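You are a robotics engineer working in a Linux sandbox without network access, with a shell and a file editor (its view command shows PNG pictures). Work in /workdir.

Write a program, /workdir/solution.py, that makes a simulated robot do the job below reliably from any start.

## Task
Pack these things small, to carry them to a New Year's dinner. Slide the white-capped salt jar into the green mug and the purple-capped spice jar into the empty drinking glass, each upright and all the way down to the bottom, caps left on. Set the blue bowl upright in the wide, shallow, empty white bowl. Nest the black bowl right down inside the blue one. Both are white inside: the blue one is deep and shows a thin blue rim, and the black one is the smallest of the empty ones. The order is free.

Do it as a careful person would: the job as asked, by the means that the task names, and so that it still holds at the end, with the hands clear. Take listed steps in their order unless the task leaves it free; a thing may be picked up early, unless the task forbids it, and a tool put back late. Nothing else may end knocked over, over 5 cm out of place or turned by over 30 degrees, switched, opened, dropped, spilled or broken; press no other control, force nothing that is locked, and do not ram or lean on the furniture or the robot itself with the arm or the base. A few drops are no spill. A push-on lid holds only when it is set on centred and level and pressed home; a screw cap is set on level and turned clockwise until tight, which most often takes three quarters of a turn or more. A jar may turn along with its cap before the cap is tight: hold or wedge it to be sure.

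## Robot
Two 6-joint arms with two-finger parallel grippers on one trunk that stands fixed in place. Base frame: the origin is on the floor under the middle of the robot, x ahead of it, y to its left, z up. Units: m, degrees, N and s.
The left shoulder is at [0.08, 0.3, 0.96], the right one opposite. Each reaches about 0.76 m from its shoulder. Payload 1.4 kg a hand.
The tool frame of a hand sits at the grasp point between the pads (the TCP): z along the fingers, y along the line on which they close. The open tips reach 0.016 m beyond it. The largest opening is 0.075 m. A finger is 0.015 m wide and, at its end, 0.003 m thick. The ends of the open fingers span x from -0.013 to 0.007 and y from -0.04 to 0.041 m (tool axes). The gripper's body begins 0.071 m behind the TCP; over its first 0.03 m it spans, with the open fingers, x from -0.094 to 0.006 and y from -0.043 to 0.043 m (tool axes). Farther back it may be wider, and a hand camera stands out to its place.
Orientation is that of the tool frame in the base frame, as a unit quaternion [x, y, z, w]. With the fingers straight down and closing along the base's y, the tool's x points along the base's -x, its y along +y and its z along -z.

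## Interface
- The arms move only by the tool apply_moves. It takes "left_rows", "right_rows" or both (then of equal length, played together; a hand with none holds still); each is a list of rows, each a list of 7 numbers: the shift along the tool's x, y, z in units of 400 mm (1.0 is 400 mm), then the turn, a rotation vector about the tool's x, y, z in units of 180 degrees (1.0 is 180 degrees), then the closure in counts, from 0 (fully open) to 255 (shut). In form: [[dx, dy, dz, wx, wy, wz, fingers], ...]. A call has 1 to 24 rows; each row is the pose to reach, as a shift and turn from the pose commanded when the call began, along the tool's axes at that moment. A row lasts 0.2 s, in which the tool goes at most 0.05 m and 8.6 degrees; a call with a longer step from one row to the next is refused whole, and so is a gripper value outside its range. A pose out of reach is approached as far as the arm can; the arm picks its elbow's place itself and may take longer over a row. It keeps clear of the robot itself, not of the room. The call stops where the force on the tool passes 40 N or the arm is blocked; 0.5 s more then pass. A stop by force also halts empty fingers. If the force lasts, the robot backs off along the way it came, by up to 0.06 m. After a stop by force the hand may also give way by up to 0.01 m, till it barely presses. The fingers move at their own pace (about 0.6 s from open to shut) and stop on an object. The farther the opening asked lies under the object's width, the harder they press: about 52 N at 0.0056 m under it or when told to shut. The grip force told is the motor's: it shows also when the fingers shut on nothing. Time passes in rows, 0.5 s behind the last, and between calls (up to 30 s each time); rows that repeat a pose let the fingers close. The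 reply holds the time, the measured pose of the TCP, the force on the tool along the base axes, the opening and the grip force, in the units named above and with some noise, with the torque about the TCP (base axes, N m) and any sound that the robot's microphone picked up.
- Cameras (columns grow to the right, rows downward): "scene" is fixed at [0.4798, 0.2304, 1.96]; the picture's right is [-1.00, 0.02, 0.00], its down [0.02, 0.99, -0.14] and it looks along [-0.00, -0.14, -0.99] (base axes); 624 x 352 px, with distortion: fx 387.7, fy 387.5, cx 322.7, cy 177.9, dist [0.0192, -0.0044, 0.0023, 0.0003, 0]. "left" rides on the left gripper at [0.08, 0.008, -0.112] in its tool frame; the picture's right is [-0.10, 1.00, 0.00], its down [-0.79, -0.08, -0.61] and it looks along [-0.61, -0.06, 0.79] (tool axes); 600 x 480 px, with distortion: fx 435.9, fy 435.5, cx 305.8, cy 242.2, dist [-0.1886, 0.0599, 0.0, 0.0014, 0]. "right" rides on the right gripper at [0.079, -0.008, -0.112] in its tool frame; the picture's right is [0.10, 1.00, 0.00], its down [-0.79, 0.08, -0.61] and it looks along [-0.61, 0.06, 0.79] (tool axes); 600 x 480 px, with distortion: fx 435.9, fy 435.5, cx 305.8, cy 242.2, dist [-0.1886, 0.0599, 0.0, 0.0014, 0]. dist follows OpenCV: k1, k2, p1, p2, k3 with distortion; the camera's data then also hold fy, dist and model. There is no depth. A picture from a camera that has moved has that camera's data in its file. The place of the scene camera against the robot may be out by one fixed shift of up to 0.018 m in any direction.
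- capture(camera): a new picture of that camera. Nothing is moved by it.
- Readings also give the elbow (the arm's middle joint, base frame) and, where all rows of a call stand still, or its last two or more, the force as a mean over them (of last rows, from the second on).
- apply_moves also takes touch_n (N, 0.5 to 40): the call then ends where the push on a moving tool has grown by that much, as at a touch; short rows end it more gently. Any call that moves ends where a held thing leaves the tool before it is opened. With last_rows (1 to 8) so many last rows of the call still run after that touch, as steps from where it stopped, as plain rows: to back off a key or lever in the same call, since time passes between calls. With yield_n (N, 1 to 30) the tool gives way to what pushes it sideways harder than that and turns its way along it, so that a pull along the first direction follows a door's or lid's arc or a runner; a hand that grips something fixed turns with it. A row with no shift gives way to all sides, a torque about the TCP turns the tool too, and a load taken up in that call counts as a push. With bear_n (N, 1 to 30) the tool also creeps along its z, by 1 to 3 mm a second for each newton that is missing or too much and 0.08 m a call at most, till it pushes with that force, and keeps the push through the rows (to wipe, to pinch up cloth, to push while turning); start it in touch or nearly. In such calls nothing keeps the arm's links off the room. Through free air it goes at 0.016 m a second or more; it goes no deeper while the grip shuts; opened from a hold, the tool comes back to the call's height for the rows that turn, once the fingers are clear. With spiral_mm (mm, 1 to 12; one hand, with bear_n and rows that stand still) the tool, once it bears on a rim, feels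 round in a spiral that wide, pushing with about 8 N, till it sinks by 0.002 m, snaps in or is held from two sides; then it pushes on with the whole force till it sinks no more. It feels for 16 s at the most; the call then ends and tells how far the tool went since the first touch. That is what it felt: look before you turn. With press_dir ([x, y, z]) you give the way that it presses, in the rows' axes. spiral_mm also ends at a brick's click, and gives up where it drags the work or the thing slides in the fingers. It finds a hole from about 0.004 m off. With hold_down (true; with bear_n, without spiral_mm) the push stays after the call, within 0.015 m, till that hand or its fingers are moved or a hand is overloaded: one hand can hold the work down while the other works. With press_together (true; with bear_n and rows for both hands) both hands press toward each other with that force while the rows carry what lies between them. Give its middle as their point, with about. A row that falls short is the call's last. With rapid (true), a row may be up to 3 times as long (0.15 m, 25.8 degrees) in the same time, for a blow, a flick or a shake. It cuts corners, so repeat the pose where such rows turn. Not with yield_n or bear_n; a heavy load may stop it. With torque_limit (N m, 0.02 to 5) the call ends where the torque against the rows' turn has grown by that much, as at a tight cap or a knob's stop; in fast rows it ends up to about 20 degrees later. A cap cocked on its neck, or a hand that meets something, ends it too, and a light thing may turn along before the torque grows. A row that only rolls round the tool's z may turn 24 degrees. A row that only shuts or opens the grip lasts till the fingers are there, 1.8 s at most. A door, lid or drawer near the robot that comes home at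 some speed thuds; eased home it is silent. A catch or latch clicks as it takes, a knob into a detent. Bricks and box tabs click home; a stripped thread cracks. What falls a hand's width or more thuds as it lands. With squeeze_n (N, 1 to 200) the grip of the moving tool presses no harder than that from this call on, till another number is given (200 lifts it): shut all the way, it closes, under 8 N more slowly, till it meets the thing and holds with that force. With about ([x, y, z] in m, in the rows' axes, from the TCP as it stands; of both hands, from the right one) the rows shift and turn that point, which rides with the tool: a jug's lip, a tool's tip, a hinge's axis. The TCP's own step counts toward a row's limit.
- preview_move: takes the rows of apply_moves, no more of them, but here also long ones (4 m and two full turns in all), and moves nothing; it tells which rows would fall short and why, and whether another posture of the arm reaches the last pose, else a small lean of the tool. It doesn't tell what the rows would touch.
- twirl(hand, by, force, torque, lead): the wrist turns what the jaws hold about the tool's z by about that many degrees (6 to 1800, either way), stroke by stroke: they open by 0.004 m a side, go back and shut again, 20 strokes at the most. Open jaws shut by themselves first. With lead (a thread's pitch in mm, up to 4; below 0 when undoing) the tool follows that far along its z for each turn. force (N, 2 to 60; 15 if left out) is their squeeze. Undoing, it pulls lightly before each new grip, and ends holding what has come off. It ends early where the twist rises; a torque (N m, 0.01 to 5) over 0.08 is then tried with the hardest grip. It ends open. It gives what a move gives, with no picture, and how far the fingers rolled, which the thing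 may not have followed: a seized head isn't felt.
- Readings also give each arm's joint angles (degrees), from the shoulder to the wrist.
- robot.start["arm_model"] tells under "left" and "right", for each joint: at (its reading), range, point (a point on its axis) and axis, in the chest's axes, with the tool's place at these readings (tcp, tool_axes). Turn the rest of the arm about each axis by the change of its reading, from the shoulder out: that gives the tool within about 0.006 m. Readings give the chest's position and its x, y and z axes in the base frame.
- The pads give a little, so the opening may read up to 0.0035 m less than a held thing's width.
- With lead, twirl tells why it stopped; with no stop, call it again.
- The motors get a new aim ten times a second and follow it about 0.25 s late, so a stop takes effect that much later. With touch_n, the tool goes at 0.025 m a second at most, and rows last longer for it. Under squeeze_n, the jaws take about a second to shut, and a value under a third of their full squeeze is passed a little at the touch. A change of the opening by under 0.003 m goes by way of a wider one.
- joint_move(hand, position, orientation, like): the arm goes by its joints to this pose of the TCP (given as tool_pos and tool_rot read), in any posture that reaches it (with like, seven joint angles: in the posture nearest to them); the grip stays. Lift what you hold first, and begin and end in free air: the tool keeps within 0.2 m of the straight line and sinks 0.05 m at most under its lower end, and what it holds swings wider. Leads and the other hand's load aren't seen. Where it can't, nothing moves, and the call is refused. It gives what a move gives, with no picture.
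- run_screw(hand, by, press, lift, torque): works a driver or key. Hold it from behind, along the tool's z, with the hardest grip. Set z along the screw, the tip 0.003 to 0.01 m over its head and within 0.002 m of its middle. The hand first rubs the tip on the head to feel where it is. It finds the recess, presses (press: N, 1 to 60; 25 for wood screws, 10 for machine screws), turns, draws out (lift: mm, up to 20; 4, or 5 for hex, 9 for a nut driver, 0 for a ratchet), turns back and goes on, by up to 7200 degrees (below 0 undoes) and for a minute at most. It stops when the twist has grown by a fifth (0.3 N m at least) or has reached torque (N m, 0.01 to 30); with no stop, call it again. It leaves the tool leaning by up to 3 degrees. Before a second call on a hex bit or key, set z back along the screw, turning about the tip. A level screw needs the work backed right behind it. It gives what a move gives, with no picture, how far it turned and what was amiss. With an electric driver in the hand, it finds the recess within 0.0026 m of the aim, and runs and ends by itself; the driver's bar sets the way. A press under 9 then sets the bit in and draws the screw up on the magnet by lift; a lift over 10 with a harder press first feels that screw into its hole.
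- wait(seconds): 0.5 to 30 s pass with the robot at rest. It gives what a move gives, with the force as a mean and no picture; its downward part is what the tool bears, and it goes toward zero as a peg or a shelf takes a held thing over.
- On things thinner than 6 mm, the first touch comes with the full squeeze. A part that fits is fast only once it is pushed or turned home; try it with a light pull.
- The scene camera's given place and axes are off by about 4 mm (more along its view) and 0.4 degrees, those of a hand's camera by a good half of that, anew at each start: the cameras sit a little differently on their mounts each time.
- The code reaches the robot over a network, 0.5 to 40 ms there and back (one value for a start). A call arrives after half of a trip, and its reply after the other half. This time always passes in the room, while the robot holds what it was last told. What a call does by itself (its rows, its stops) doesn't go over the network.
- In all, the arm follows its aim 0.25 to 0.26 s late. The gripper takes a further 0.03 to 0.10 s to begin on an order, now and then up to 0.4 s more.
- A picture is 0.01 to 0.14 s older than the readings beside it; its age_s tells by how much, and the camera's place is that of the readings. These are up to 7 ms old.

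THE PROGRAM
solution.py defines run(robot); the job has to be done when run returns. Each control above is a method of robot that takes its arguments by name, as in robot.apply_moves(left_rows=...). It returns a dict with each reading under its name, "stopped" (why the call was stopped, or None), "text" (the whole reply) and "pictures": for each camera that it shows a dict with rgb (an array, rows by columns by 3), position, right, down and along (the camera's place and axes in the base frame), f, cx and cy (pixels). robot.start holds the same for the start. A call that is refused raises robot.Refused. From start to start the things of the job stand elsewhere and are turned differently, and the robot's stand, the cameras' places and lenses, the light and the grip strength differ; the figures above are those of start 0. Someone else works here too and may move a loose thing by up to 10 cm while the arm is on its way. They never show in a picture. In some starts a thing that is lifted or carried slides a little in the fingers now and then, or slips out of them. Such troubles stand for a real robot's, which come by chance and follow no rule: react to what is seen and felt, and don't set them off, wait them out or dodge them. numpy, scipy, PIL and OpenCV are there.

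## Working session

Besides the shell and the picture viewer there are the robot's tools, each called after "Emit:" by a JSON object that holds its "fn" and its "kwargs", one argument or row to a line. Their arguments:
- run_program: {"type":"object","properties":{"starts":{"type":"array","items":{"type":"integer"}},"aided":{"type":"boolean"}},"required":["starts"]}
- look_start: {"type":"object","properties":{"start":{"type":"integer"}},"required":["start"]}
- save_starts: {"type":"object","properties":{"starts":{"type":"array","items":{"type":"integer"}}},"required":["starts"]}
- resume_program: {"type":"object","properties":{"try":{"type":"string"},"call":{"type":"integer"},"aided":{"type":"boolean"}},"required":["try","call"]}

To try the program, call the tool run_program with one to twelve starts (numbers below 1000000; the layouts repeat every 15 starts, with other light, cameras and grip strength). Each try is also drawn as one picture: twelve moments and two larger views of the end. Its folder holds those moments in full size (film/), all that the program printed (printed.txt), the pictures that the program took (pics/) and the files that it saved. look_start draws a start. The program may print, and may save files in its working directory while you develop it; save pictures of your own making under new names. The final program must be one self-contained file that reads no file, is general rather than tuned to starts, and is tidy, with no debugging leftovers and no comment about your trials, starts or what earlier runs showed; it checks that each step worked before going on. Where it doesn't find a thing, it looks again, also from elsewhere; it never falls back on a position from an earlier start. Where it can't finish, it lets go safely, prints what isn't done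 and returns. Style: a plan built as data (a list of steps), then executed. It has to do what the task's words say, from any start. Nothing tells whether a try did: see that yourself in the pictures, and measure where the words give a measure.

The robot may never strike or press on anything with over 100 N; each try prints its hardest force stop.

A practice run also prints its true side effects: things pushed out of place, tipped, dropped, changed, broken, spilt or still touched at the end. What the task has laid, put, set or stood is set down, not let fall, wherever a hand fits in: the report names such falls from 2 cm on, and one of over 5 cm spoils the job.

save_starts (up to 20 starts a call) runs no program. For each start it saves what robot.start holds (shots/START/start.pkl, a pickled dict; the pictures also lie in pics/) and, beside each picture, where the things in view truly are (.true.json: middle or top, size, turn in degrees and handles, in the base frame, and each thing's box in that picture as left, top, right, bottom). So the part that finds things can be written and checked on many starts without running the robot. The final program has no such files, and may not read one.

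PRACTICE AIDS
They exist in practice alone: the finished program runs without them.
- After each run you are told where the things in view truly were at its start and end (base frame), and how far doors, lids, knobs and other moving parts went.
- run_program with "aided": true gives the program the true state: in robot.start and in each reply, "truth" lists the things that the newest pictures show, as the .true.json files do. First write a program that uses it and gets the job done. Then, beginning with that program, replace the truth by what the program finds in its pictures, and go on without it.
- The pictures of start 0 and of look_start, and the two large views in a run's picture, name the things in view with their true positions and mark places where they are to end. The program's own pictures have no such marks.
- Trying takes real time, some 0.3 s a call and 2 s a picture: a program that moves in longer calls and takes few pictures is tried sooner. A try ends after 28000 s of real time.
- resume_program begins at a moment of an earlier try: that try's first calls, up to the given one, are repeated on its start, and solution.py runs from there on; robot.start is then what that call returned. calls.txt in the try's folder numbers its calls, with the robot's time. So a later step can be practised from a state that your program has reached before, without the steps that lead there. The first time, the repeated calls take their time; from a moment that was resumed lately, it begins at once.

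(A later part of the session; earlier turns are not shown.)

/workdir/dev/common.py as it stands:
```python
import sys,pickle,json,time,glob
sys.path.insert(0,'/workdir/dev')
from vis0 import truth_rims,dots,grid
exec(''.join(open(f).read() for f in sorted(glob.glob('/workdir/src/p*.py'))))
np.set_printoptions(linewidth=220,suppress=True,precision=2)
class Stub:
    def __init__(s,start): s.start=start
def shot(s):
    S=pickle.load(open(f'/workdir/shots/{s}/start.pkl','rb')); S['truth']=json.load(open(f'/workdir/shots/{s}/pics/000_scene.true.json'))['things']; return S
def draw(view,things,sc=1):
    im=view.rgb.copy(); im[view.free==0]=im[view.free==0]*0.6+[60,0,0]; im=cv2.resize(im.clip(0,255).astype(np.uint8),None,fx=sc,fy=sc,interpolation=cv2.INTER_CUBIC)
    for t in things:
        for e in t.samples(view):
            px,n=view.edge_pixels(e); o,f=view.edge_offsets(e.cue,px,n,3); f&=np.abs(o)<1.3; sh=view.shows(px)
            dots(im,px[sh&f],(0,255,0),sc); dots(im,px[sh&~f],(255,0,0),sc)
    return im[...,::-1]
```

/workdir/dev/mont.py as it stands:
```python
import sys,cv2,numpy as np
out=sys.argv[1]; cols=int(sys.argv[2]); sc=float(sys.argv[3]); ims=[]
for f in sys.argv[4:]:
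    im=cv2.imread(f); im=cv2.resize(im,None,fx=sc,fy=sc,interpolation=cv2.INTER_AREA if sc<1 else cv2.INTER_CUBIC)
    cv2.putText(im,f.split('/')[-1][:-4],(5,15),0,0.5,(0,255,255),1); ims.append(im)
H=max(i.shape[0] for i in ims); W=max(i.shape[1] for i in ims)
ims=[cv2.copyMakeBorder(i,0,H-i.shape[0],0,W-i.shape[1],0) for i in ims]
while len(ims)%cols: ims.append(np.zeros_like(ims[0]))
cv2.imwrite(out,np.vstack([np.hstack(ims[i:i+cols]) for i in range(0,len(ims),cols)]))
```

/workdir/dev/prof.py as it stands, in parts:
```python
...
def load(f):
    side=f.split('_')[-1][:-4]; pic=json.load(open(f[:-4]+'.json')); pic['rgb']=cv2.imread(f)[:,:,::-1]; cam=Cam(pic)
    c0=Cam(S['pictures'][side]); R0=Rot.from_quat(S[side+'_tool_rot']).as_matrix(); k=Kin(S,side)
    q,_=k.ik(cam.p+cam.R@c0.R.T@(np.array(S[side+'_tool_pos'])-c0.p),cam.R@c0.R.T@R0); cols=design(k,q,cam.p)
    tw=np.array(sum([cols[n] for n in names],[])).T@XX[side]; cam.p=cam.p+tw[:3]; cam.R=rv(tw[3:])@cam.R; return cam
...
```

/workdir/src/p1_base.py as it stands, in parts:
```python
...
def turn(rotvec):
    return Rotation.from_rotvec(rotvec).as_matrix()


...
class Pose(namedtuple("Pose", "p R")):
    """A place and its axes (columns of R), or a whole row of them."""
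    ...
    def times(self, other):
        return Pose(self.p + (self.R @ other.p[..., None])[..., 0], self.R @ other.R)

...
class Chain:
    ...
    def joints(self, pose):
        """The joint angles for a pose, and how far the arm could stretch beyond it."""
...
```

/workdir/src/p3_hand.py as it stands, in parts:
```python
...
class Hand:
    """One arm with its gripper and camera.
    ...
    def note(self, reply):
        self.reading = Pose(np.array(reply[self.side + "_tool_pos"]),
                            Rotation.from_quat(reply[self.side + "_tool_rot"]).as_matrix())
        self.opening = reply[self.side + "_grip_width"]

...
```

```bash
cd /workdir && sed -n '/^MOVE/,$p' runs/008_start2/debug.txt | grep -v capture | grep -v "^LOOK" | cut -c1-210 | head -150
```

```text
MOVE spice left merit 25 pitch 69.0 glass [0.63 0.27 0.93]
== pick
  #47 l n22 t87 d[   1.28 -573.13  157.51] p[ 696.8  130.9 1050.5] F[-12.4, 5.0, -3.3] w75.0 g0.1   
     hand corr [ 1.56  2.23 -0.38] [0.06 0.02 0.19] whi83/85 blu55/73 bla2/5 mug31/45 sal30/30 pep28/28 || whi0/1 spi144/156
  #50 l n4 t89 d[-15.48  -3.14  -7.23] p[ 698.5  127.6 1057.7] F[0.0, 0.9, -0.9] w75.0 g0.0   
    settled [-1.2  2.5 -2.4] [0.5 0.6 0.3]
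  #51 l n6 t91 d[35.69  5.9  12.65] p[ 698.5  131.3 1018.7] F[-1.1, 0.4, -0.3] w75.0 g0.0   
     hand corr [ 0.44 -0.88  0.27] [-0.08 -0.07 -0.05] whi83/85 blu55/73 bla0/3 mug31/45 gla17/17 sal30/30 spi6/10 pep28/28 || spi86/118
  #54 l n3 t92 d[ 7.29 -0.06  1.76] p[ 697.9  131.  1011.1] F[6.9, -2.1, 1.2] w75.0 g0.1   
    settled [-0.6  0.4 -0. ] [-0.   0.2  0.2]
  #55 l n3 t93 d[10.2   0.26  3.97] p[ 698.3  131.3 1008.3] F[7.1, -3.4, 0.6] w75.0 g0.0   
  #56 l n3 t94 d[ 4.15 -0.14 -0.49] p[ 697.1  131.4 1001.9] F[2.2, -0.8, 0.5] w75.0 g0.0   
  #57 l n3 t96 d[-6.43  0.29 -2.41] p[695.6 132.2 999.8] F[-2.6, 0.7, -3.3] w75.0 g0.1   
  #58 l n3 t97 d[-7.   -0.98 -0.06] p[ 698.4  130.8 1009.2] F[10.1, -4.2, 0.9] w75.0 g0.1   
    settled [-1.1  0.6 -4.1] [0.2 0.5 0.3]
  #59 l n2 t98 d[0. 0. 0.] p[ 698.5  130.9 1008.9] F[3.4, -1.1, -0.3] w37.5 g55.5 {'squeeze_n': 50}  
     hand corr [-0.02 -0.26 -0.14] [ 0.    0.01 -0.02] grip corr [3.3  0.36 0.66] [ 0.18 -0.11 -0.29] whi83/85 blu54/73 bla0/1 mug30/45 gla20/20 sal30/30 spi3/3 pep28/28 || spi65/103
  #62 l n7 t100 d[-35.18  -1.64 -13.52] p[ 694.   130.5 1051.2] F[-8.3, 3.6, -3.8] w37.5 g55.1   
     hand corr [-0.05 -0.42  0.37] [-0.02 -0.04 -0.03] grip corr [ 2.8   0.44 -4.51] [-0.06  3.35 -0.07] whi83/85 blu55/73 bla2/5 mug31/45 sal30/30 spi0/3 pep28/28 || whi0/1 spi72/101
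== place
  #65 l n11 t104 d[-50.5  139.47 -95.07] p[ 628.9  269.5 1122.3] F[7.0, 0.4, 1.5] w37.5 g55.2   
     hand corr [ 0.12 -0.09 -0.41] [-0.01  0.05 -0.09] grip corr [-0.95  0.34  1.69] [-0.22 -1.28  0.48] whi83/85 blu54/73 bla43/49 mug30/45 gla27/38 sal30/30 spi3/3 pep28/28 || mug23/29 spi66/102
  #68 l n3 t105 d[3.98 4.16 3.11] p[ 627.2  271.1 1126.2] F[-4.8, -0.3, -4.5] w37.5 g54.7   
  #69 l n3 t106 d[-2.12 -2.19  2.35] p[ 629.6  269.3 1127.8] F[-9.1, -0.3, -5.9] w37.5 g54.8   
    settled [-0.6  1.3 -0.3] [0.1 0.3 0.1]
     hand corr [0.27 0.01 0.69] [-0.02 -0.08  0.03] grip corr [ 0.78  0.36 -1.57] [-0.15  0.46  0.23] whi83/85 blu55/73 bla42/49 mug31/45 gla26/39 sal30/30 spi2/4 pep28/28 || mug21/26 spi63/100
  #72 l n7 t108 d[36.27  1.65 10.63] p[ 629.4  271.2 1095.5] F[-0.2, -1.3, 1.9] w37.5 g54.7   
  #73 l n7 t110 d[36.02 -3.23 14.  ] p[ 631.4  269.6 1056.7] F[5.1, -0.1, 1.8] w37.5 g55.1   
     hand corr [0.6  0.25 1.22] [ 0.08 -0.22  0.11] grip corr [ 1.81  0.88 -2.64] [-0.43  1.7   0.44] whi83/85 blu55/73 bla42/49 mug31/45 gla14/29 sal30/30 spi1/1 pep28/28 || mug41/41 spi60/101
  #76 l n4 t112 d[30.27  0.87  6.64] p[ 629.9  272.  1025.2] F[-3.7, -1.3, -0.7] w37.5 g55.1   
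  #77 l n3 t113 d[-8.57 -2.85 -1.45] p[ 630.4  270.9 1026.4] F[5.5, 0.2, 0.4] w37.5 g55.4   
  #78 l n3 t114 d[-6.05 -0.08 -1.22] p[ 630.6  269.5 1025. ] F[-4.2, 0.2, -3.5] w37.5 g55.2   
  #79 l n3 t116 d[-3.86  1.16 -3.81] p[ 628.9  271.2 1026. ] F[-1.9, 0.2, -3.8] w37.5 g54.8   
    settled [ 0.6 -1.   3.5] [ 0.1 -0.5 -0.2]
  #80 l n10 t118 d[0. 0. 0.] p[ 630.8  272.4 1019.2] F[-2.0, -1.1, 3.0] w37.5 g54.5 {'bear_n': 2}  
     hand corr [ 0.12 -1.    1.22] [-0.01 -0.17 -0.19] grip corr [-2.29 -1.12  2.56] [ 0.19 -3.63 -0.92] whi83/85 blu54/73 bla42/49 mug30/45 gla4/22 sal30/30 pep28/28 || mug38/41 spi63/99
  #83 l n2 t120 d[0. 0. 0.] p[ 631.2  271.2 1020.2] F[0.7, 0.1, 1.9] w45.3 g0.0   
  #84 l n6 t121 d[-23.98   0.52  -6.32] p[ 631.7  271.1 1028.3] F[-1.1, -0.8, -1.9] w45.3 g0.2   
  #85 l n2 t123 d[0. 0. 0.] p[ 631.7  271.4 1028.4] F[0.7, -0.8, -3.1] w75.0 g0.1   
     hand corr [-0.16 -0.29 -0.86] [-0.04  0.12  0.04] whi83/85 blu54/73 bla42/49 mug32/45 gla6/18 sal30/30 spi24/24 pep28/28 || mug38/40 spi79/116
  #88 l n16 t127 d[ -13.18  -68.74 -469.57] p[ 220.4  462.8 1167.9] F[2.3, -1.3, -3.4] w75.0 g0.1   
     whi83/85 blu54/73 bla41/49 mug29/45 gla27/48 sal30/30 spi26/26 pep28/28
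MOVE blue right merit 25 pitch 31.0 white [ 0.49 -0.1   0.92]
== pick
  #90 r n12 t130 d[ 34.23 231.37 148.17] p[ 438.  -352.9 1039.6] F[-0.4, -0.5, 2.0] w75.0 g0.1   
     hand corr [ 0.   -1.03  0.27] [-0.13 -0.14 -0.09] whi83/85 blu47/61 bla41/49 mug30/45 gla26/48 sal30/30 spi26/26 pep28/28 || blu78/97
    settled [ 0.5 -0.  -1. ] [ 0.4  0.2 -0.3]
  #93 r n5 t132 d[ -3.16 -17.    29.67] p[ 439.7 -353.8 1005.3] F[-0.3, 0.1, 2.3] w75.0 g0.0   
     hand corr [ 0.25 -0.64 -0.35] [ 0.14  0.05 -0.11] whi83/85 blu49/61 bla41/49 mug29/45 gla30/48 sal30/30 spi26/26 pep28/28 || blu61/83
  #96 r n3 t134 d[ 0.96 -5.21  4.3 ] p[ 438.2 -351.9  993.9] F[2.8, -2.0, 1.3] w75.0 g0.1   
    settled [ 0.  -0.5  1.1] [ 0.1 -0.3 -0.2]
  #97 r n3 t135 d[-1.18 -1.92  3.88] p[ 438.3 -352.4  990. ] F[2.1, -0.2, 1.7] w75.0 g0.0   
    settled [-0.  0. -1.] [-0.3 -0.1 -0. ]
  #98 r n2 t136 d[0. 0. 0.] p[ 440.1 -351.9  991.1] F[2.4, 0.2, 2.2] w12.1 g54.7 {'squeeze_n': 50}  
     hand corr [1.04 0.76 0.47] [-0.01 -0.12  0.1 ] grip corr [-4.8  -3.31  4.55] [ 0.46  2.8  -7.95] whi83/85 blu53/62 bla41/49 mug30/45 gla30/48 sal30/30 spi26/26 pep28/28 || blu36/68
  #101 r n7 t138 d[ -0.88  20.87 -37.69] p[ 420.9 -351.8 1013.4] F[-6.9, 3.9, -7.5] w11.8 g55.0   
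     hand corr [-0.44  0.18 -1.11] [0.05 0.17 0.01] grip corr [-0.75 -2.57 -3.08] [ 1.41 -1.4  -0.88] whi83/85 blu45/61 bla41/49 mug30/45 gla29/48 sal30/30 spi26/26 pep28/28 || blu8/68
== place
  #104 r n13 t142 d[226.8  -28.07 -48.24] p[ 403.4 -136.6 1040.5] F[-2.6, -2.9, -7.1] w11.8 g55.0   
     hand corr [-0.43 -0.45 -0.84] [-0.1   0.18 -0.02] grip corr [ 4.35  1.3  -0.97] [-0.86  1.79  0.1 ] whi56/59 blu29/58 bla42/49 mug30/45 gla29/48 sal30/30 spi26/26 pep28/28 || whi17/23 blu11/68 mug78/79 sal
  #107 r n4 t144 d[ 0.56 24.14 -8.67] p[ 418.9 -131.1 1056.7] F[-4.7, -1.1, -7.9] w11.8 g54.6   
  #108 r n3 t145 d[ 4.86  2.68 -6.24] p[ 419.  -128.3 1059.2] F[4.8, 1.7, -2.8] w11.8 g54.5   
  #109 r n3 t146 d[-1.85  0.33 -3.3 ] p[ 419.7 -129.1 1062.1] F[1.0, -0.3, -6.1] w11.8 g54.7   
  #110 r n3 t147 d[ 1.31 -2.1  -1.66] p[ 418.7 -129.4 1063.3] F[2.8, -0.1, -3.3] w11.8 g55.3   
    settled [-0.4 -0.   0.1] [0.2 0.2 0. ]
     hand corr [-0.22  0.06 -0.35] [0.01 0.09 0.03] grip corr [-10.53  -2.73   1.28] [ 1.61 -4.85  0.25] whi28/40 blu46/62 bla41/49 mug30/45 gla29/48 sal30/30 spi26/26 pep28/28 || whi20/31 blu15/76 mug19/23
  #113 r n5 t149 d[11.74 -8.62 17.46] p[ 415.3 -116.7 1042.4] F[7.3, 1.5, 0.4] w11.8 g55.4   
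  #114 r n5 t150 d[ -2.33 -10.76  14.78] p[ 415.5 -115.5 1023.9] F[6.9, 1.8, -1.5] w11.8 g55.0   
     hand corr [-0.24  0.11 -0.36] [-0.06  0.03  0.1 ] grip corr [-0.01 -1.53  2.03] [1.05 0.13 0.09] whi35/53 blu46/61 bla41/49 mug30/45 gla29/48 sal30/30 spi26/26 pep28/28 || whi22/28 blu12/88 mug94/109 sal3/
  #117 r n3 t152 d[-3.63 -8.23  6.94] p[ 414.  -116.6 1011.4] F[6.5, 2.6, -2.4] w11.8 g54.9   
    settled [-0.8 -1.3  1.5] [-0.1 -0.4  0.2]
  #118 r n10 t155 d[0. 0. 0.] p[ 419.2 -113.5 1002.4] F[1.6, 0.1, -1.6] w11.8 g55.0 {'bear_n': 2}  
     hand corr [-0.15 -0.28 -0.03] [-0.03 -0.04  0.05] grip corr [-0.53 -0.09  0.55] [ 0.66 -0.48 -0.12] whi48/66 blu45/61 bla41/49 mug31/45 gla26/48 sal30/30 spi26/26 pep28/28 || whi20/28 blu13/87 mug97/112
  #121 r n2 t156 d[0. 0. 0.] p[ 428.4 -107.4 1013.8] F[-2.8, -1.9, -0.1] w16.7 g0.4   
  #122 r n8 t158 d[  2.31   0.7  -41.59] p[ 405.  -118.5 1041.8] F[1.9, 1.6, -4.6] w15.2 g7.2   
  #123 r n2 t160 d[0. 0. 0.] p[ 409.9 -115.8 1055. ] F[1.6, 0.6, -1.1] w75.0 g0.0   
     hand corr [-0.27  1.11  1.51] [ 0.16 -0.17  0.17] whi55/69 blu11/61 bla41/49 mug30/45 gla29/48 sal30/30 spi26/26 pep28/28 || whi19/30 blu5/108 mug88/88 sal18/18
  #126 r n13 t164 d[-245.45 -107.81 -299.12] p[ 222.  -458.5 1156.7] F[0.9, -1.1, -0.1] w75.0 g0.0   
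     whi67/79 blu44/72 bla40/49 mug30/45 gla27/48 sal30/30 spi26/26 pep28/28
MOVE black left merit 23 pitch 46.0 blue [ 0.48 -0.1   0.93]
== pick
  #128 l n15 t168 d[ 148.93 -372.71   53.76] p[ 433.3  153.7 1031.7] F[3.1, 0.4, 3.0] w75.0 g0.0   
     hand corr [-0.28  0.71 -0.66] [0.21 0.2  0.06] whi67/79 blu44/72 bla27/28 mug30/45 gla27/48 sal30/30 spi26/26 pep28/28 || whi24/24 blu0/32 bla57/87 mug36/43 gla32/59 sal0/2 spi45/89
  #131 l n3 t169 d[ 1.38 -3.28  3.16] p[ 433.9  150.5 1027.5] F[0.6, 0.7, 2.0] w75.0 g0.1   
    settled [-0.3  0.5  0.4] [-0.2 -0.2  0.2]
  #132 l n5 t171 d[24.99 -4.28 23.86] p[433.7 151.8 993.3] F[0.0, -0.6, 2.3] w75.0 g0.0   
     hand corr [ 0.05 -0.27 -0.29] [ 0.1   0.16 -0.07] whi68/81 blu44/72 bla28/31 mug30/45 gla27/48 sal30/30 spi26/26 pep28/28 || whi13/13 bla71/88 mug24/24 spi24/32
  #135 l n3 t172 d[ 8.49 -3.16  7.62] p[433.4 151.7 981.3] F[-0.9, 0.0, 1.2] w75.0 g0.1   
    settled [0.  0.  2.5] [-0.1 -0.3 -0.1]
  #136 l n3 t173 d[ 1.19 -0.26  0.86] p[433.3 151.2 977.3] F[4.2, -2.5, 2.8] w75.0 g0.1   
    settled [0.2 0.5 0.5] [ 0.1 -0.1  0.2]
  #137 l n2 t175 d[0. 0. 0.] p[432.6 152.3 975.3] F[0.0, -0.5, 1.0] w9.6 g55.1 {'squeeze_n': 50}  
     hand corr [-0.46 -0.85  0.6 ] [-0.05 -0.07 -0.16] grip corr [-0.13  3.49 -5.77] [ 44.53 -11.39  45.8 ] whi66/79 blu44/72 bla26/30 mug30/45 gla30/48 sal30/30 spi26/26 pep28/28 || whi45/45 bla0/15 mug32/33 s
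  #140 l n8 t177 d[-39.4   12.76 -37.55] p[ 423.7  154.2 1007.6] F[-0.9, 0.1, -5.5] w9.6 g55.0   
     hand corr [-0.85 -0.18 -0.71] [-0.02  0.16 -0.09] grip corr [ 0.01  0.23 -0.29] [-0.08 -0.28 -0.51] whi67/80 blu44/72 bla26/30 mug31/45 gla29/48 sal30/30 spi26/26 pep28/28 || whi57/61 blu3/47 bla0/15 mug22
== place
  #143 l n15 t181 d[-143.12 -235.71  -25.12] p[ 400.8 -103.9 1080.9] F[-2.0, 2.8, -4.1] w9.6 g54.9   
     hand corr [-1.03 -0.02  2.22] [-0.21 -0.2  -0.06] grip corr [1.16 0.63 1.64] [-0.21 -0.34  0.01] whi60/63 blu26/43 bla32/45 mug30/45 gla28/48 sal30/30 spi26/26 pep28/28 || blu6/30 bla0/16 sal15/52 pep0/26
  #146 l n9 t184 d[-22.87   3.88  31.9 ] p[ 408.6 -145.7 1070.8] F[3.8, -3.6, 0.5] w4.0 g55.6   
  #147 l n3 t185 d[-5.09  8.32 -8.25] p[ 410.9 -143.4 1070.7] F[8.2, -10.4, 1.8] w4.0 g54.5   
  #148 l n3 t186 d[-6.23  4.13 -8.32] p[ 410.6 -139.2 1076.9] F[4.9, -5.9, -1.8] w4.0 g55.0   
  #149 l n3 t187 d[-2.72 -0.07 -2.34] p[ 409.7 -139.2 1078.4] F[1.7, -1.3, -4.8] w4.0 g55.3   
    settled [ 0.9 -0.4  2.8] [-0.3 -0.2 -0.3]
     hand corr [ 0.49  0.78 -1.78] [0.2  0.1  0.08] grip corr [-4.   -2.16  3.15] [ 1.5  -0.57  0.52] whi50/64 blu24/46 bla26/45 mug29/45 gla29/48 sal30/30 spi26/26 pep28/28 || whi1/1 blu2/59 bla1/17 mug0/60 sa
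  #152 l n8 t190 d[33.76  1.28 24.57] p[ 418.3 -133.9 1058.5] F[-1.7, 0.7, -3.1] w4.0 g55.0   
  #153 l n8 t192 d[32.26 -8.4  25.11] p[ 423.1 -137.5 1024.9] F[-1.2, 0.9, -2.8] w4.0 g55.0   
     hand corr [-0.99  0.09 -2.02] [0.2  0.26 0.01] grip corr [-5.25 -0.98  2.24] [ 0.84 -3.62 -0.35] whi48/68 blu25/55 bla27/42 mug29/45 gla28/48 sal30/30 spi26/26 pep28/28 || whi19/20 blu1/36 bla1/17 mug17/17
  #156 l n4 t193 d[23.5  -4.5  15.78] p[ 424.9 -140.1 1015.4] F[-7.9, 7.7, -2.6] w4.0 g55.4   
  #157 l n4 t195 d[21.23 -3.68  9.67] p[ 426.3 -140.6 1012.4] F[-5.7, 3.7, 1.7] w4.0 g55.1   
  #158 l n4 t196 d[19.59 -5.26  6.63] p[ 425.9 -140.7 1010.6] F[-1.1, -2.7, 7.0] w4.0 g54.7   
  #159 l n4 t197 d[18.28 -4.49  5.6 ] p[ 425.3 -140.3 1009.5] F[-0.8, -3.7, 9.8] w4.0 g54.7   
    settled [ -4.8   6.5 -16.2] [2.5 2.8 0.3]
  #160 l n10 t200 d[0. 0. 0.] p[ 425.6 -140.4 1009.7] F[-0.1, -6.9, 10.6] w4.0 g55.2 {'bear_n': 2}  
     hand corr [ 0.72 -0.79  1.66] [-0.25 -0.2  -0.06] grip corr [ 5.7  -3.59 -5.23] [ 1.27  3.28 -1.31] whi46/66 blu24/54 bla42/42 mug29/45 gla29/48 sal30/30 spi26/26 pep28/28 || whi20/24 blu1/31 bla3/15 sal32
  #163 l n2 t202 d[0. 0. 0.] p[ 428.8 -133.3  999.7] F[-1.2, -0.5, 5.7] w13.9 g0.0   
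  #164 l n8 t204 d[ -5.04  -1.12 -47.1 ] p[ 408.4 -115.3 1006.3] F[5.9, -6.3, 3.3] w13.9 g0.3   
  #165 l n2 t205 d[0. 0. 0.] p[ 423.7 -102.2 1011.6] F[6.7, -3.1, 2.7] w74.7 g0.1   
     hand corr [ 1.84  2.5  -0.93] [ 0.28 -0.03  0.5 ] whi49/65 blu28/52 bla33/39 mug30/45 gla29/48 sal30/30 spi26/26 pep28/28 || whi4/25 blu6/82 bla9/140 mug103/144 sal29/35 pep21/25
  #168 l n22 t210 d[ 362.64  211.18 -454.17] p[ 238.2  465.1 1189.4] F[-0.1, -1.6, -1.7] w75.0 g0.1   
     whi67/84 blu38/72 bla33/47 mug31/45 gla26/48 sal30/30 spi26/26 pep28/28
MOVE salt right merit 21 pitch 72.0 mug [ 0.73 -0.15  0.92]
== pick
  #170 r n17 t215 d[-30.81 425.89 230.89] p[ 658.  -293.2 1045.6] F[-7.1, 0.6, -1.1] w75.0 g0.0   
     hand corr [ 1.3  -0.71 -0.33] [-0.1  -0.11 -0.14] whi61/78 blu37/72 bla33/44 mug30/45 gla26/48 sal14/24 spi26/26 pep28/28 || mug27/29 sal92/117
    settled [ 2.6 -2.6 -1. ] [ 0.6 -0.1  0.1]
  #173 r n6 t217 d[35.77 -4.69 13.19] p[ 663.8 -294.  1015.8] F[0.9, 0.7, 2.2] w75.0 g0.1   
     hand corr [2.03 1.25 2.87] [-0.15 -0.44  0.19] whi60/77 blu38/72 bla30/39 mug30/45 gla26/48 sal13/23 spi26/26 pep28/28 || mug40/40 sal18/34
  #176 r n3 t218 d[12.33 -3.88 -3.47] p[ 657.7 -295.3  997.1] F[2.0, 1.1, 1.7] w75.0 g0.0   
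    settled [-0.4 -0.9  0.8] [ 0.2  0.1 -0.1]
  #177 r n3 t219 d[13.99 -0.03  5.22] p[ 657.8 -296.5  990.6] F[1.0, 0.5, 1.2] w75.0 g0.1   
  #178 r n3 t220 d[-10.81   2.7   -3.87] p[ 657.5 -295.8  990. ] F[-1.4, -0.7, -1.4] w75.0 g0.0   
  #179 r n3 t222 d[-1.8  -2.04 -0.93] p[ 656.5 -296.6  988.6] F[-0.7, 0.2, -1.8] w75.0 g0.0   
  #180 r n3 t223 d[-3.27  2.25 -0.23] p[ 656.8 -295.6  989.1] F[-0.6, 0.6, -2.3] w75.0 g0.1   
    settled [ 0.5 -0.5  2.8] [ 0.1 -0.4  0.3]
  #181 r n2 t224 d[0. 0. 0.] p[ 656.9 -295.9  989.5] F[0.6, 0.5, 0.2] w52.1 g54.9 {'squeeze_n': 50}  
     hand corr [-0.14 -1.12 -1.58] [-0.18  0.12 -0.07] grip corr [-3.47  0.48  5.35] [ 1.14 -1.53  0.18] whi59/76 blu37/72 bla32/39 mug30/45 gla26/48 sal9/16 spi26/26 pep28/28 || mug57/58 sal5/39
  #184 r n8 t227 d[-50.48   5.56 -17.79] p[ 653.8 -294.3 1024.7] F[2.4, -0.3, -3.9] w52.1 g54.5   
     hand corr [ 0.18 -0.62  0.55] [-0.08 -0.09 -0.05] grip corr [-0.47  0.5   1.08] [ 0.08 -0.05  0.07] whi58/75 blu37/72 bla38/39 mug29/45 gla27/48 sal5/16 spi26/26 pep28/28 || mug40/40 sal1/39
== place
  #187 r n10 t230 d[-79.81 135.54  28.85] p[ 704.3 -163.  1113.4] F[-9.1, -0.6, -5.0] w52.1 g54.4   
     hand corr [ 0.04  0.01 -0.53] [-0.01  0.05  0.  ] grip corr [ 0.1  -0.7  -2.03] [0.45 0.55 0.1 ] whi38/44 blu31/47 bla25/25 gla26/48 sal16/16 spi26/26 pep28/28 || sal3/39
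  #190 r n3 t231 d[4.28 1.46 3.85] p[ 706.7 -160.4 1113.2] F[-4.3, -1.0, -0.6] w52.1 g54.9   
  #191 r n3 t232 d[-3.88 -4.31 -4.17] p[ 707.3 -162.6 1109.8] F[3.7, 0.9, 0.4] w52.1 g54.9   
  #192 r n3 t233 d[1.04 5.48 1.22] p[ 706.2 -159.4 1100.9] F[-5.1, -1.6, -4.3] w52.1 g54.2   
  #193 r n3 t234 d[-7.34 -5.73 -2.49] p[ 706.7 -161.6 1106.3] F[1.6, 0.0, -1.7] w52.1 g55.3   
    settled [-0.1  0.7  2.3] [-0.1 -0.2  0.2]
     hand corr [-0.12  0.33  0.02] [0.   0.   0.03] grip corr [-0.97  0.06  1.83] [-0.15 -1.4   0.01] whi42/48 blu32/49 bla25/25 gla27/48 sal16/16 spi26/26 pep28/28 || sal4/39
  #196 r n7 t237 d[36.79  1.42 13.05] p[ 712.  -159.8 1083.3] F[-3.9, -1.5, -2.2] w51.8 g54.6   
  #197 r n6 t238 d[28.52 -1.75 11.9 ] p[ 717.6 -158.5 1056.7] F[-5.2, -1.1, -1.9] w51.8 g55.1   
     hand corr [0.64 0.08 0.15] [ 0.01 -0.04 -0.01] grip corr [ 0.57 -0.47 -0.79] [0.44 0.26 0.07] whi42/48 blu32/49 bla26/27 mug2/4 gla26/48 sal15/15 spi26/26 pep28/28 || mug10/13
```

View /workdir/runs/008_start2/film.png

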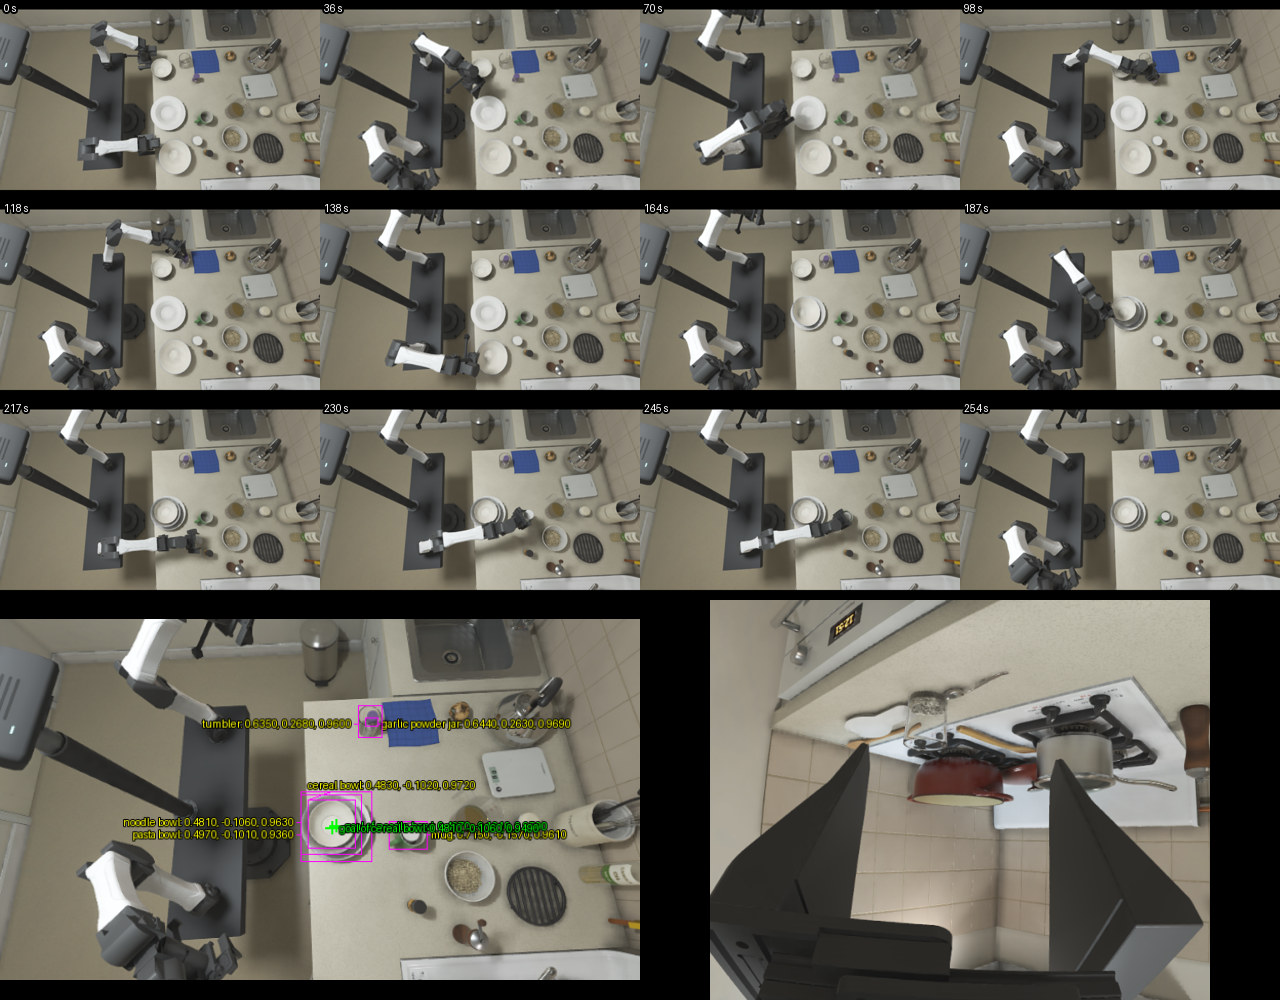

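```bash
cd /workdir && ls runs/008_start2/look* | tr '\n' ' ' | sed 's#runs/008_start2/##g'; cd runs/008_start2 && python3 ../../dev/mont.py ../../view/m.png 3 0.75 look095h.jpg look100h.jpg look103h.jpg look106h.jpg look116h.jpg look120h.jpg; cd ../..; python3 dev/t_play.py runs/008_start1 runs/008_start2 runs/008_start4
```

```text
look049h.jpg look049s.jpg look053h.jpg look053s.jpg look061h.jpg look061s.jpg look064h.jpg look064s.jpg look067h.jpg look067s.jpg look071h.jpg look071s.jpg look075h.jpg look075s.jpg look082h.jpg look082s.jpg look087h.jpg look087s.jpg look089s.jpg look092h.jpg look092s.jpg look095h.jpg look095s.jpg look100h.jpg look100s.jpg look103h.jpg look103s.jpg look106h.jpg look106s.jpg look112h.jpg look112s.jpg look116h.jpg look116s.jpg look120h.jpg look120s.jpg look125h.jpg look125s.jpg look127s.jpg look130h.jpg look130s.jpg look134h.jpg look134s.jpg look139h.jpg look139s.jpg look142h.jpg look142s.jpg look145h.jpg look145s.jpg look151h.jpg look151s.jpg look155h.jpg look155s.jpg look162h.jpg look162s.jpg look167h.jpg look167s.jpg look169s.jpg look172h.jpg look172s.jpg look175h.jpg look175s.jpg look183h.jpg look183s.jpg look186h.jpg look186s.jpg look189h.jpg look189s.jpg look195h.jpg look195s.jpg look199h.jpg look199s.jpg look206h.jpg look206s.jpg look211h.jpg look211s.jpg look213s.jpg joint 0
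  dir 1 n 49 pct [-0.12  0.05  0.14  0.26  0.68] fit [ 0.22 -0.21] res 0.28
  dir -1 n 43 pct [-2.45 -0.58 -0.3  -0.24  0.  ] fit [-1.54  3.74] res 0.72
joint 1
  dir 1 n 61 pct [-1.14  0.29  0.51  0.72  2.31] fit [ 0.81 -0.29] res 1.74
  dir -1 n 58 pct [-2.42 -0.76 -0.39  0.02  4.08] fit [ 1.52 -8.37] res 1.41
joint 2
  dir 1 n 92 pct [-7.18 -1.27  0.06  0.42  0.65] fit [-0.89 -0.99] res 2.81
  dir -1 n 72 pct [-10.3   -2.52  -0.84  -0.5   -0.02] fit [-4.33  5.  ] res 4.73
joint 3
  dir 1 n 70 pct [-2.33  0.13  0.48  4.3   7.56] fit [ 2.76 -2.71] res 3.49
  dir -1 n 93 pct [-6.13 -0.82 -0.44  0.12  4.57] fit [-1.94  5.22] res 3.0
joint 4
  dir 1 n 38 pct [-0.08  0.2   0.45  0.8   2.71] fit [ 1.23 -1.76] res 0.85
  dir -1 n 33 pct [-0.65 -0.26 -0.    0.23  1.22] fit [ 0.73 -2.24] res 0.49
joint 5
  dir 1 n 38 pct [-0.02  0.18  0.27  0.42  1.07] fit [0.3  0.24] res 0.46
  dir -1 n 37 pct [-2.01 -0.5  -0.34 -0.09  0.5 ] fit [-1.04  2.4 ] res 0.64
runs/008_start1 left [0.25 0.51 0.46 0.53 0.39 0.38]
runs/008_start1 right [0.24 0.43 0.31 0.36 0.4  0.4 ]
runs/008_start2 left [0.37 0.59 0.35 0.6  0.42 0.17]
runs/008_start2 right [0.23 0.33 0.46 0.45 0.03 0.34]
runs/008_start4 left [0.28 0.5  0.49 0.45 0.12 0.16]
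runs/008_start4 right [ 0.15 -0.1   0.44  0.31  0.02  0.4 ]
```

View /workdir/view/m.png

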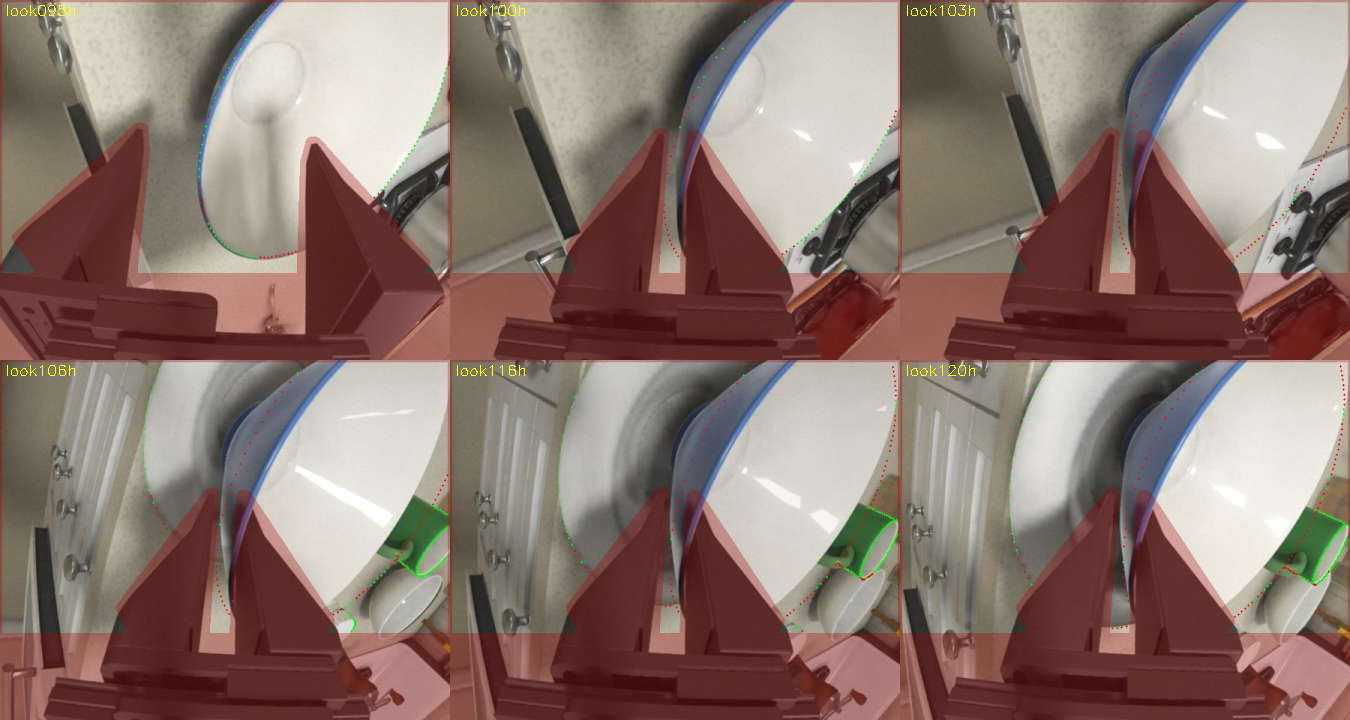

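```bash
cd /workdir && cat > dev/t_truth.py <<'EOF'
import pickle,sys,numpy as np
D=pickle.load(open(sys.argv[1]+'/log.pkl','rb')); last={}
N={'noodle bowl':'blue','pasta bowl':'white','cereal bowl':'black','tumbler':'glass','coarse salt jar':'salt','garlic powder jar':'spice','mug':'mug'}
for i,(n,kw,d) in enumerate(D['log'],1):
    for t in d.get('truth') or []:
        k=N.get(t['name'])
        if not k: continue
        v=np.r_[np.array(t['centre'])*1e3,t['tilt'],t['yaw']]
        if k in last and np.abs(v-last[k]).max()>0.9: print(i,k,v.round(1),end=' | ' if 0 else '\n')
        if k not in last or np.abs(v-last[k]).max()>0.9: last[k]=v
EOF
python3 dev/t_truth.py runs/008_start2 | paste - - | column -t -s$'\t' | cut -c1-150; python3 -c "
import pickle
D=pickle.load(open('runs/008_start2/log.pkl','rb'))
print([t for t in D['log'][-1][2]['truth'] if 'bowl' in t['name']][:3]); print(D['log'][79][2]['text']); print(D['log'][117][2]['text'][:400])"
```

```text
[{'name': 'noodle bowl', 'centre': [0.481, -0.106, 0.963], 'size': [0.19, 0.187, 0.085], 'yaw': 102.0, 'tilt': 0, 'foot_top_z': [0.92, 1.005]}, {'name': 'pasta bowl', 'centre': [0.497, -0.101, 0.936], 'size': [0.23, 0.226, 0.045], 'yaw': -84.0, 'tilt': 0, 'foot_top_z': [0.914, 0.959]}, {'name': 'cereal bowl', 'centre': [0.483, -0.102, 0.972], 'size': [0.15, 0.148, 0.068], 'yaw': 118.0, 'tilt': 4, 'foot_top_z': [0.931, 1.013]}]
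clock: 118.1
left_tool_pos: [0.6308, 0.2724, 1.0192]
left_tool_rot: [0.233, 0.757, -0.168, 0.586]
left_contact_force: [-2.0, -1.1, 3.0]
left_mean force: [1.15, 0.22, 1.68]
left_moment: [0.03, 0.12, 0.08]
left_grip_width: 0.0375
left_gripper_force: 54.5
left_joint angles: [-6.8, 26.0, 0.0, 93.5, -10.4, 51.6, -13.2]
left_elbow: [0.195, 0.3159, 1.1969]
right_tool_pos: [0.2194, -0.459, 1.1628]
right_tool_rot: [0.35, 0.853, -0.147, 0.359]
right_contact_force: [-0.6, -0.3, -1.0]
right_mean force: [0.21, 0.07, -0.47]
right_moment: [-0.02, -0.06, -0.01]
right_grip_width: 0.075
right_gripper_force: 0.1
right_joint angles: [-45.3, -27.9, 0.0, 89.6, 72.6, 89.5, -0.4]
right_elbow: [-0.0131, -0.2261, 1.193]
left joints allow a turn about the tool's z of: [100.0, -130.0]
chest position: [-0.0, -0.0001, 0.9599]
chest axes: [[1.0, 0.0, 0.0], [0.0, 1.0, 0.0], [0.0, 0.0, 1.0]]
clock: 154.6
left_tool_pos: [0.2199, 0.463, 1.1689]
left_tool_rot: [-0.347, 0.852, 0.146, 0.364]
left_contact_force: [0.9, 0.2, -1.1]
left_mean force: [0.81, 0.04, -0.81]
left_moment: [0.04, -0.04, -0.03]
left_grip_width: 0.075
left_gripper_force: 0.1
left_joint angles: [-46.6, -26.9, 0.0, 87.8, 72.9, 88.2, -1.4]
left_elbow: [-0.0081, 0.228, 1.1951]
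right_tool_pos: [0.4192, -0.1135, 1.0024]
right_bash: column: command not found
```

```bash
cd /workdir && cat > dev/t_track.py <<'EOF'
exec(open('/workdir/dev/common.py').read())
D=pickle.load(open(sys.argv[1]+'/log.pkl','rb')); S=D['start']; H={a:Hand(Stub(S),a) for a in('left','right')}; C={a:H[a].reading for a in H}; lo=int(sys.argv[2]); hi=int(sys.argv[3])
for i,(n,kw,d) in enumerate(D['log'],1):
    if n!='apply_moves': continue
    a='left' if 'left_rows' in kw else 'right'; r=np.array(kw[a+'_rows'][-1]); h=H[a]; q0=h.chain.joints(C[a])[0]; m0=h.chain.joints(h.reading)[0]
    C[a]=C[a].times(Pose(r[:3]*.4,turn(r[3:6]*np.pi))); h.note(d); qc=h.chain.joints(C[a])[0]; q=h.chain.joints(h.reading)[0]
    f=lambda v:' '.join(f'{x:5.1f}' for x in np.degrees(v))
    if lo<=i<=hi: print(f'{i:3}',a[0],'cmd',f(qc-q0),'|got',f(q-m0),'|lead',f(qc-q),'q',np.degrees(q[1:3]).round(0))
    if d['stopped'] or 'bear_n' in kw: C[a]=h.reading
EOF
python3 dev/t_track.py runs/008_start2 47 88;  python3 dev/t_track.py runs/008_start2 170 200
```

```text
 47 l cmd -64.4  73.1 -38.1 -58.3  17.7  -7.6 |got -63.7  72.0 -37.3 -57.3  17.1  -7.3 |lead  -0.2   0.5  -0.1  -0.7   0.2  -0.1 q [45. 38.]
 50 l cmd  -0.4  -1.2  -0.2  -0.6   0.2   0.4 |got  -0.2  -0.1  -0.3  -1.0  -0.1   0.2 |lead  -0.3  -0.6   0.0  -0.4   0.5   0.1 q [45. 38.]
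 51 l cmd   0.4  -0.5   9.0  -7.7   0.3   0.2 |got   0.2  -0.3   8.6  -7.4   0.5   0.1 |lead  -0.1  -0.8   0.4  -0.7   0.2   0.3 q [44. 46.]
 54 l cmd   0.1  -0.4   2.5  -2.4  -0.6   0.2 |got   0.0  -0.4   2.6  -2.7  -0.5   0.4 |lead  -0.0  -0.9   0.3  -0.4   0.0   0.1 q [44. 49.]
 55 l cmd  -0.1   0.6   1.1  -1.3   0.6  -0.4 |got  -0.1   0.1   0.7  -1.0   0.4  -0.0 |lead  -0.1  -0.4   0.7  -0.7   0.2  -0.3 q [44. 50.]
 56 l cmd   0.1  -0.1   0.4   0.5  -0.6  -0.1 |got   0.0   0.1   0.9  -0.3  -0.2  -0.2 |lead   0.0  -0.5   0.2   0.2  -0.2  -0.2 q [44. 51.]
 57 l cmd   0.0  -0.4  -0.5   0.4  -0.1   0.4 |got  -0.0  -0.1   0.1   0.6   0.1  -0.1 |lead   0.0  -0.9  -0.4   0.0  -0.4   0.3 q [44. 51.]
 58 l cmd   0.0  -0.0  -0.6  -0.5  -0.2   0.1 |got   0.1  -0.1  -1.0  -0.2  -0.5   0.3 |lead  -0.0  -0.8   0.0  -0.3  -0.0   0.1 q [44. 50.]
 59 l cmd   0.0   0.0   0.0   0.0   0.0   0.0 |got  -0.0   0.0  -0.0  -0.0   0.0   0.2 |lead  -0.0  -0.8   0.0  -0.2  -0.1  -0.0 q [44. 50.]
 62 l cmd  -0.3   1.3 -12.0  12.2   0.6  -0.5 |got  -0.2   0.3 -11.5  12.8   0.2  -0.4 |lead  -0.1   0.2  -0.5  -0.9   0.3  -0.1 q [44. 38.]
 65 l cmd  23.4 -23.8  22.8  -2.8 -46.7  17.5 |got  23.0 -22.3  21.9  -2.3 -45.6  17.1 |lead   0.2  -1.3   0.4  -1.3  -0.7   0.2 q [22. 60.]
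 68 l cmd   0.0   1.8  -3.1   3.4   0.8   0.7 |got   0.1   0.2  -1.7   2.3  -0.1   0.7 |lead   0.1   0.3  -1.0  -0.2   0.1   0.3 q [22. 58.]
 69 l cmd  -0.4   0.7  -1.5   1.1   0.2  -0.0 |got  -0.3   0.6  -1.2   0.6   0.2  -0.1 |lead  -0.1   0.3  -1.2   0.3   0.1   0.3 q [23. 57.]
 72 l cmd   2.4   2.1   5.1  -5.0  -9.5   3.9 |got   2.2   2.1   3.8  -3.5  -8.8   3.7 |lead   0.1   0.4   0.1  -1.2  -0.6   0.6 q [25. 61.]
 73 l cmd  -0.4   0.3   8.4  -8.8  -0.1   0.3 |got  -0.1   0.5   8.1  -8.7  -0.3   0.5 |lead  -0.1   0.2   0.4  -1.3  -0.4   0.3 q [26. 69.]
 76 l cmd   0.6   0.7   7.2  -9.4  -0.8  -2.1 |got   0.6   0.7   7.2  -8.9  -0.9  -1.4 |lead  -0.0   0.2   0.4  -1.8  -0.3  -0.5 q [26. 76.]
 77 l cmd  -0.4  -1.0   0.3  -0.6   0.6  -0.6 |got  -0.1  -0.1   0.4  -1.1  -0.1  -0.7 |lead  -0.3  -0.7   0.3  -1.3   0.3  -0.4 q [26. 77.]
 78 l cmd  -0.1  -0.5  -0.5   0.5   0.4   0.4 |got  -0.3   0.0   0.2  -0.1   0.5  -0.0 |lead  -0.2  -1.2  -0.3  -0.7   0.2  -0.0 q [26. 77.]
 79 l cmd   0.4  -0.5  -0.2   0.6  -0.6   0.1 |got   0.2  -0.3  -0.0   0.7  -0.1  -0.1 |lead  -0.0  -1.4  -0.5  -0.8  -0.3   0.1 q [26. 77.]
 80 l cmd   0.0   0.0   0.0   0.0   0.0   0.0 |got   0.1   0.2   3.1  -5.7  -0.0  -0.0 |lead  -0.1  -1.6  -3.6   4.9  -0.3   0.1 q [26. 80.]
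 83 l cmd   0.0   0.0   0.0   0.0   0.0   0.0 |got  -0.1  -0.0   0.0  -0.4  -0.1   0.0 |lead   0.1   0.0  -0.0   0.4   0.1  -0.0 q [26. 80.]
 84 l cmd   0.0  -1.2  -4.1   5.4  -0.0   0.0 |got  -0.0  -0.1  -2.7   3.9   0.0   0.0 |lead   0.1  -1.1  -1.4   1.8   0.0  -0.1 q [26. 77.]
 85 l cmd   0.0   0.0   0.0   0.0   0.0   0.0 |got   0.0  -0.0   0.0  -0.0   0.0  -0.1 |lead   0.1  -1.1  -1.5   1.9  -0.0   0.0 q [26. 77.]
 88 l cmd  39.8 -51.1  -4.4  80.3  37.1 -12.1 |got  39.8 -52.8  -2.9  79.8  36.4 -11.8 |lead   0.1   0.6  -2.9   2.4   0.7  -0.3 q [-27.  74.]
170 r cmd  38.8  50.7   6.8 -79.5   8.5  -5.2 |got  47.4  54.0  -5.8 -74.1  -1.6  -0.8 |lead  -0.2   1.4   3.8   1.6  -1.4  -3.5 q [26. 72.]
173 r cmd  -1.0   1.8   5.9  -7.3   1.2   0.2 |got  -0.3   2.4   3.9  -6.8   0.8   0.2 |lead  -0.8   0.8   5.9   1.1  -1.0  -3.5 q [28. 76.]
176 r cmd  -0.3  -0.9   3.6  -2.6  -0.7   0.4 |got  -0.1  -0.0   3.8  -3.1  -0.3   0.3 |lead  -1.1  -0.0   5.7   1.5  -1.4  -3.4 q [28. 79.]
177 r cmd  -0.2   1.2   1.0  -1.3   0.6   0.1 |got  -0.2   0.5   0.9  -1.5   0.2   0.3 |lead  -1.1   0.7   5.7   1.7  -1.0  -3.6 q [29. 80.]
178 r cmd   0.5  -0.9  -0.6   0.7  -0.6  -0.3 |got   0.2   0.0  -0.0   0.2  -0.3  -0.2 |lead  -0.7  -0.2   5.1   2.2  -1.3  -3.7 q [29. 80.]
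179 r cmd  -0.4  -0.2  -0.3   0.6   0.6   0.4 |got  -0.2  -0.0   0.0   0.4   0.4   0.2 |lead  -0.9  -0.3   4.8   2.3  -1.2  -3.6 q [29. 80.]
180 r cmd   0.4  -0.1  -0.3   0.0  -0.6  -0.3 |got   0.3   0.0  -0.2   0.1  -0.7  -0.1 |lead  -0.8  -0.4   4.6   2.2  -1.0  -3.9 q [29. 80.]
181 r cmd   0.0   0.0   0.0   0.0   0.0   0.0 |got  -0.1  -0.0   0.0  -0.1   0.3  -0.2 |lead  -0.7  -0.4   4.6   2.3  -1.4  -3.7 q [29. 80.]
184 r cmd   0.6  -2.3  -8.9  11.0  -0.1   0.9 |got   0.1  -1.9  -7.4  11.7  -0.0   0.3 |lead  -0.2  -0.8   3.1   1.6  -1.4  -3.1 q [27. 73.]
187 r cmd   7.7  13.5 -26.0   3.2  19.2  -5.7 |got   7.4  12.5 -29.3   5.0  18.3  -5.8 |lead   0.2   0.1   6.3  -0.2  -0.5  -3.1 q [39. 44.]
190 r cmd   0.0   0.2   1.9  -3.1   0.5   0.6 |got   0.1   0.3   0.6  -2.1   0.5   0.3 |lead   0.1  -0.0   7.6  -1.2  -0.4  -2.7 q [39. 44.]
191 r cmd  -0.4  -0.9   1.1  -0.9  -0.3   0.1 |got  -0.2  -0.2   1.1  -1.1  -0.2   0.0 |lead  -0.1  -0.8   7.6  -1.1  -0.6  -2.6 q [39. 45.]
192 r cmd   0.4  -0.0   0.2  -0.0   0.3   0.2 |got   0.2  -0.0   1.6  -1.0   0.2   0.2 |lead   0.0  -0.8   6.2  -0.1  -0.4  -2.7 q [39. 47.]
193 r cmd  -0.4  -0.1  -1.4   1.0  -0.4  -0.4 |got  -0.2  -0.0  -0.9   0.7  -0.2   0.0 |lead  -0.2  -0.8   5.8   0.2  -0.6  -3.1 q [39. 46.]
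196 r cmd   0.4   4.1  -2.8   4.4  -0.7  -0.8 |got   0.2   3.4  -4.0   4.8  -0.4  -1.0 |lead  -0.0  -0.1   7.0  -0.3  -1.0  -3.0 q [43. 42.]
197 r cmd  -0.0   3.2  -1.3   1.7  -0.2  -0.2 |got   0.2   3.3  -2.6   2.6  -0.3  -0.6 |lead  -0.2  -0.2   8.2  -1.2  -0.8  -2.6 q [46. 39.]
200 r cmd  -0.4   2.7  -1.5   2.5   0.4   0.3 |got  -0.1   3.4  -2.6   2.8   0.3   0.4 |lead  -0.4  -0.9   9.3  -1.4  -0.8  -2.7 q [49. 37.]
```

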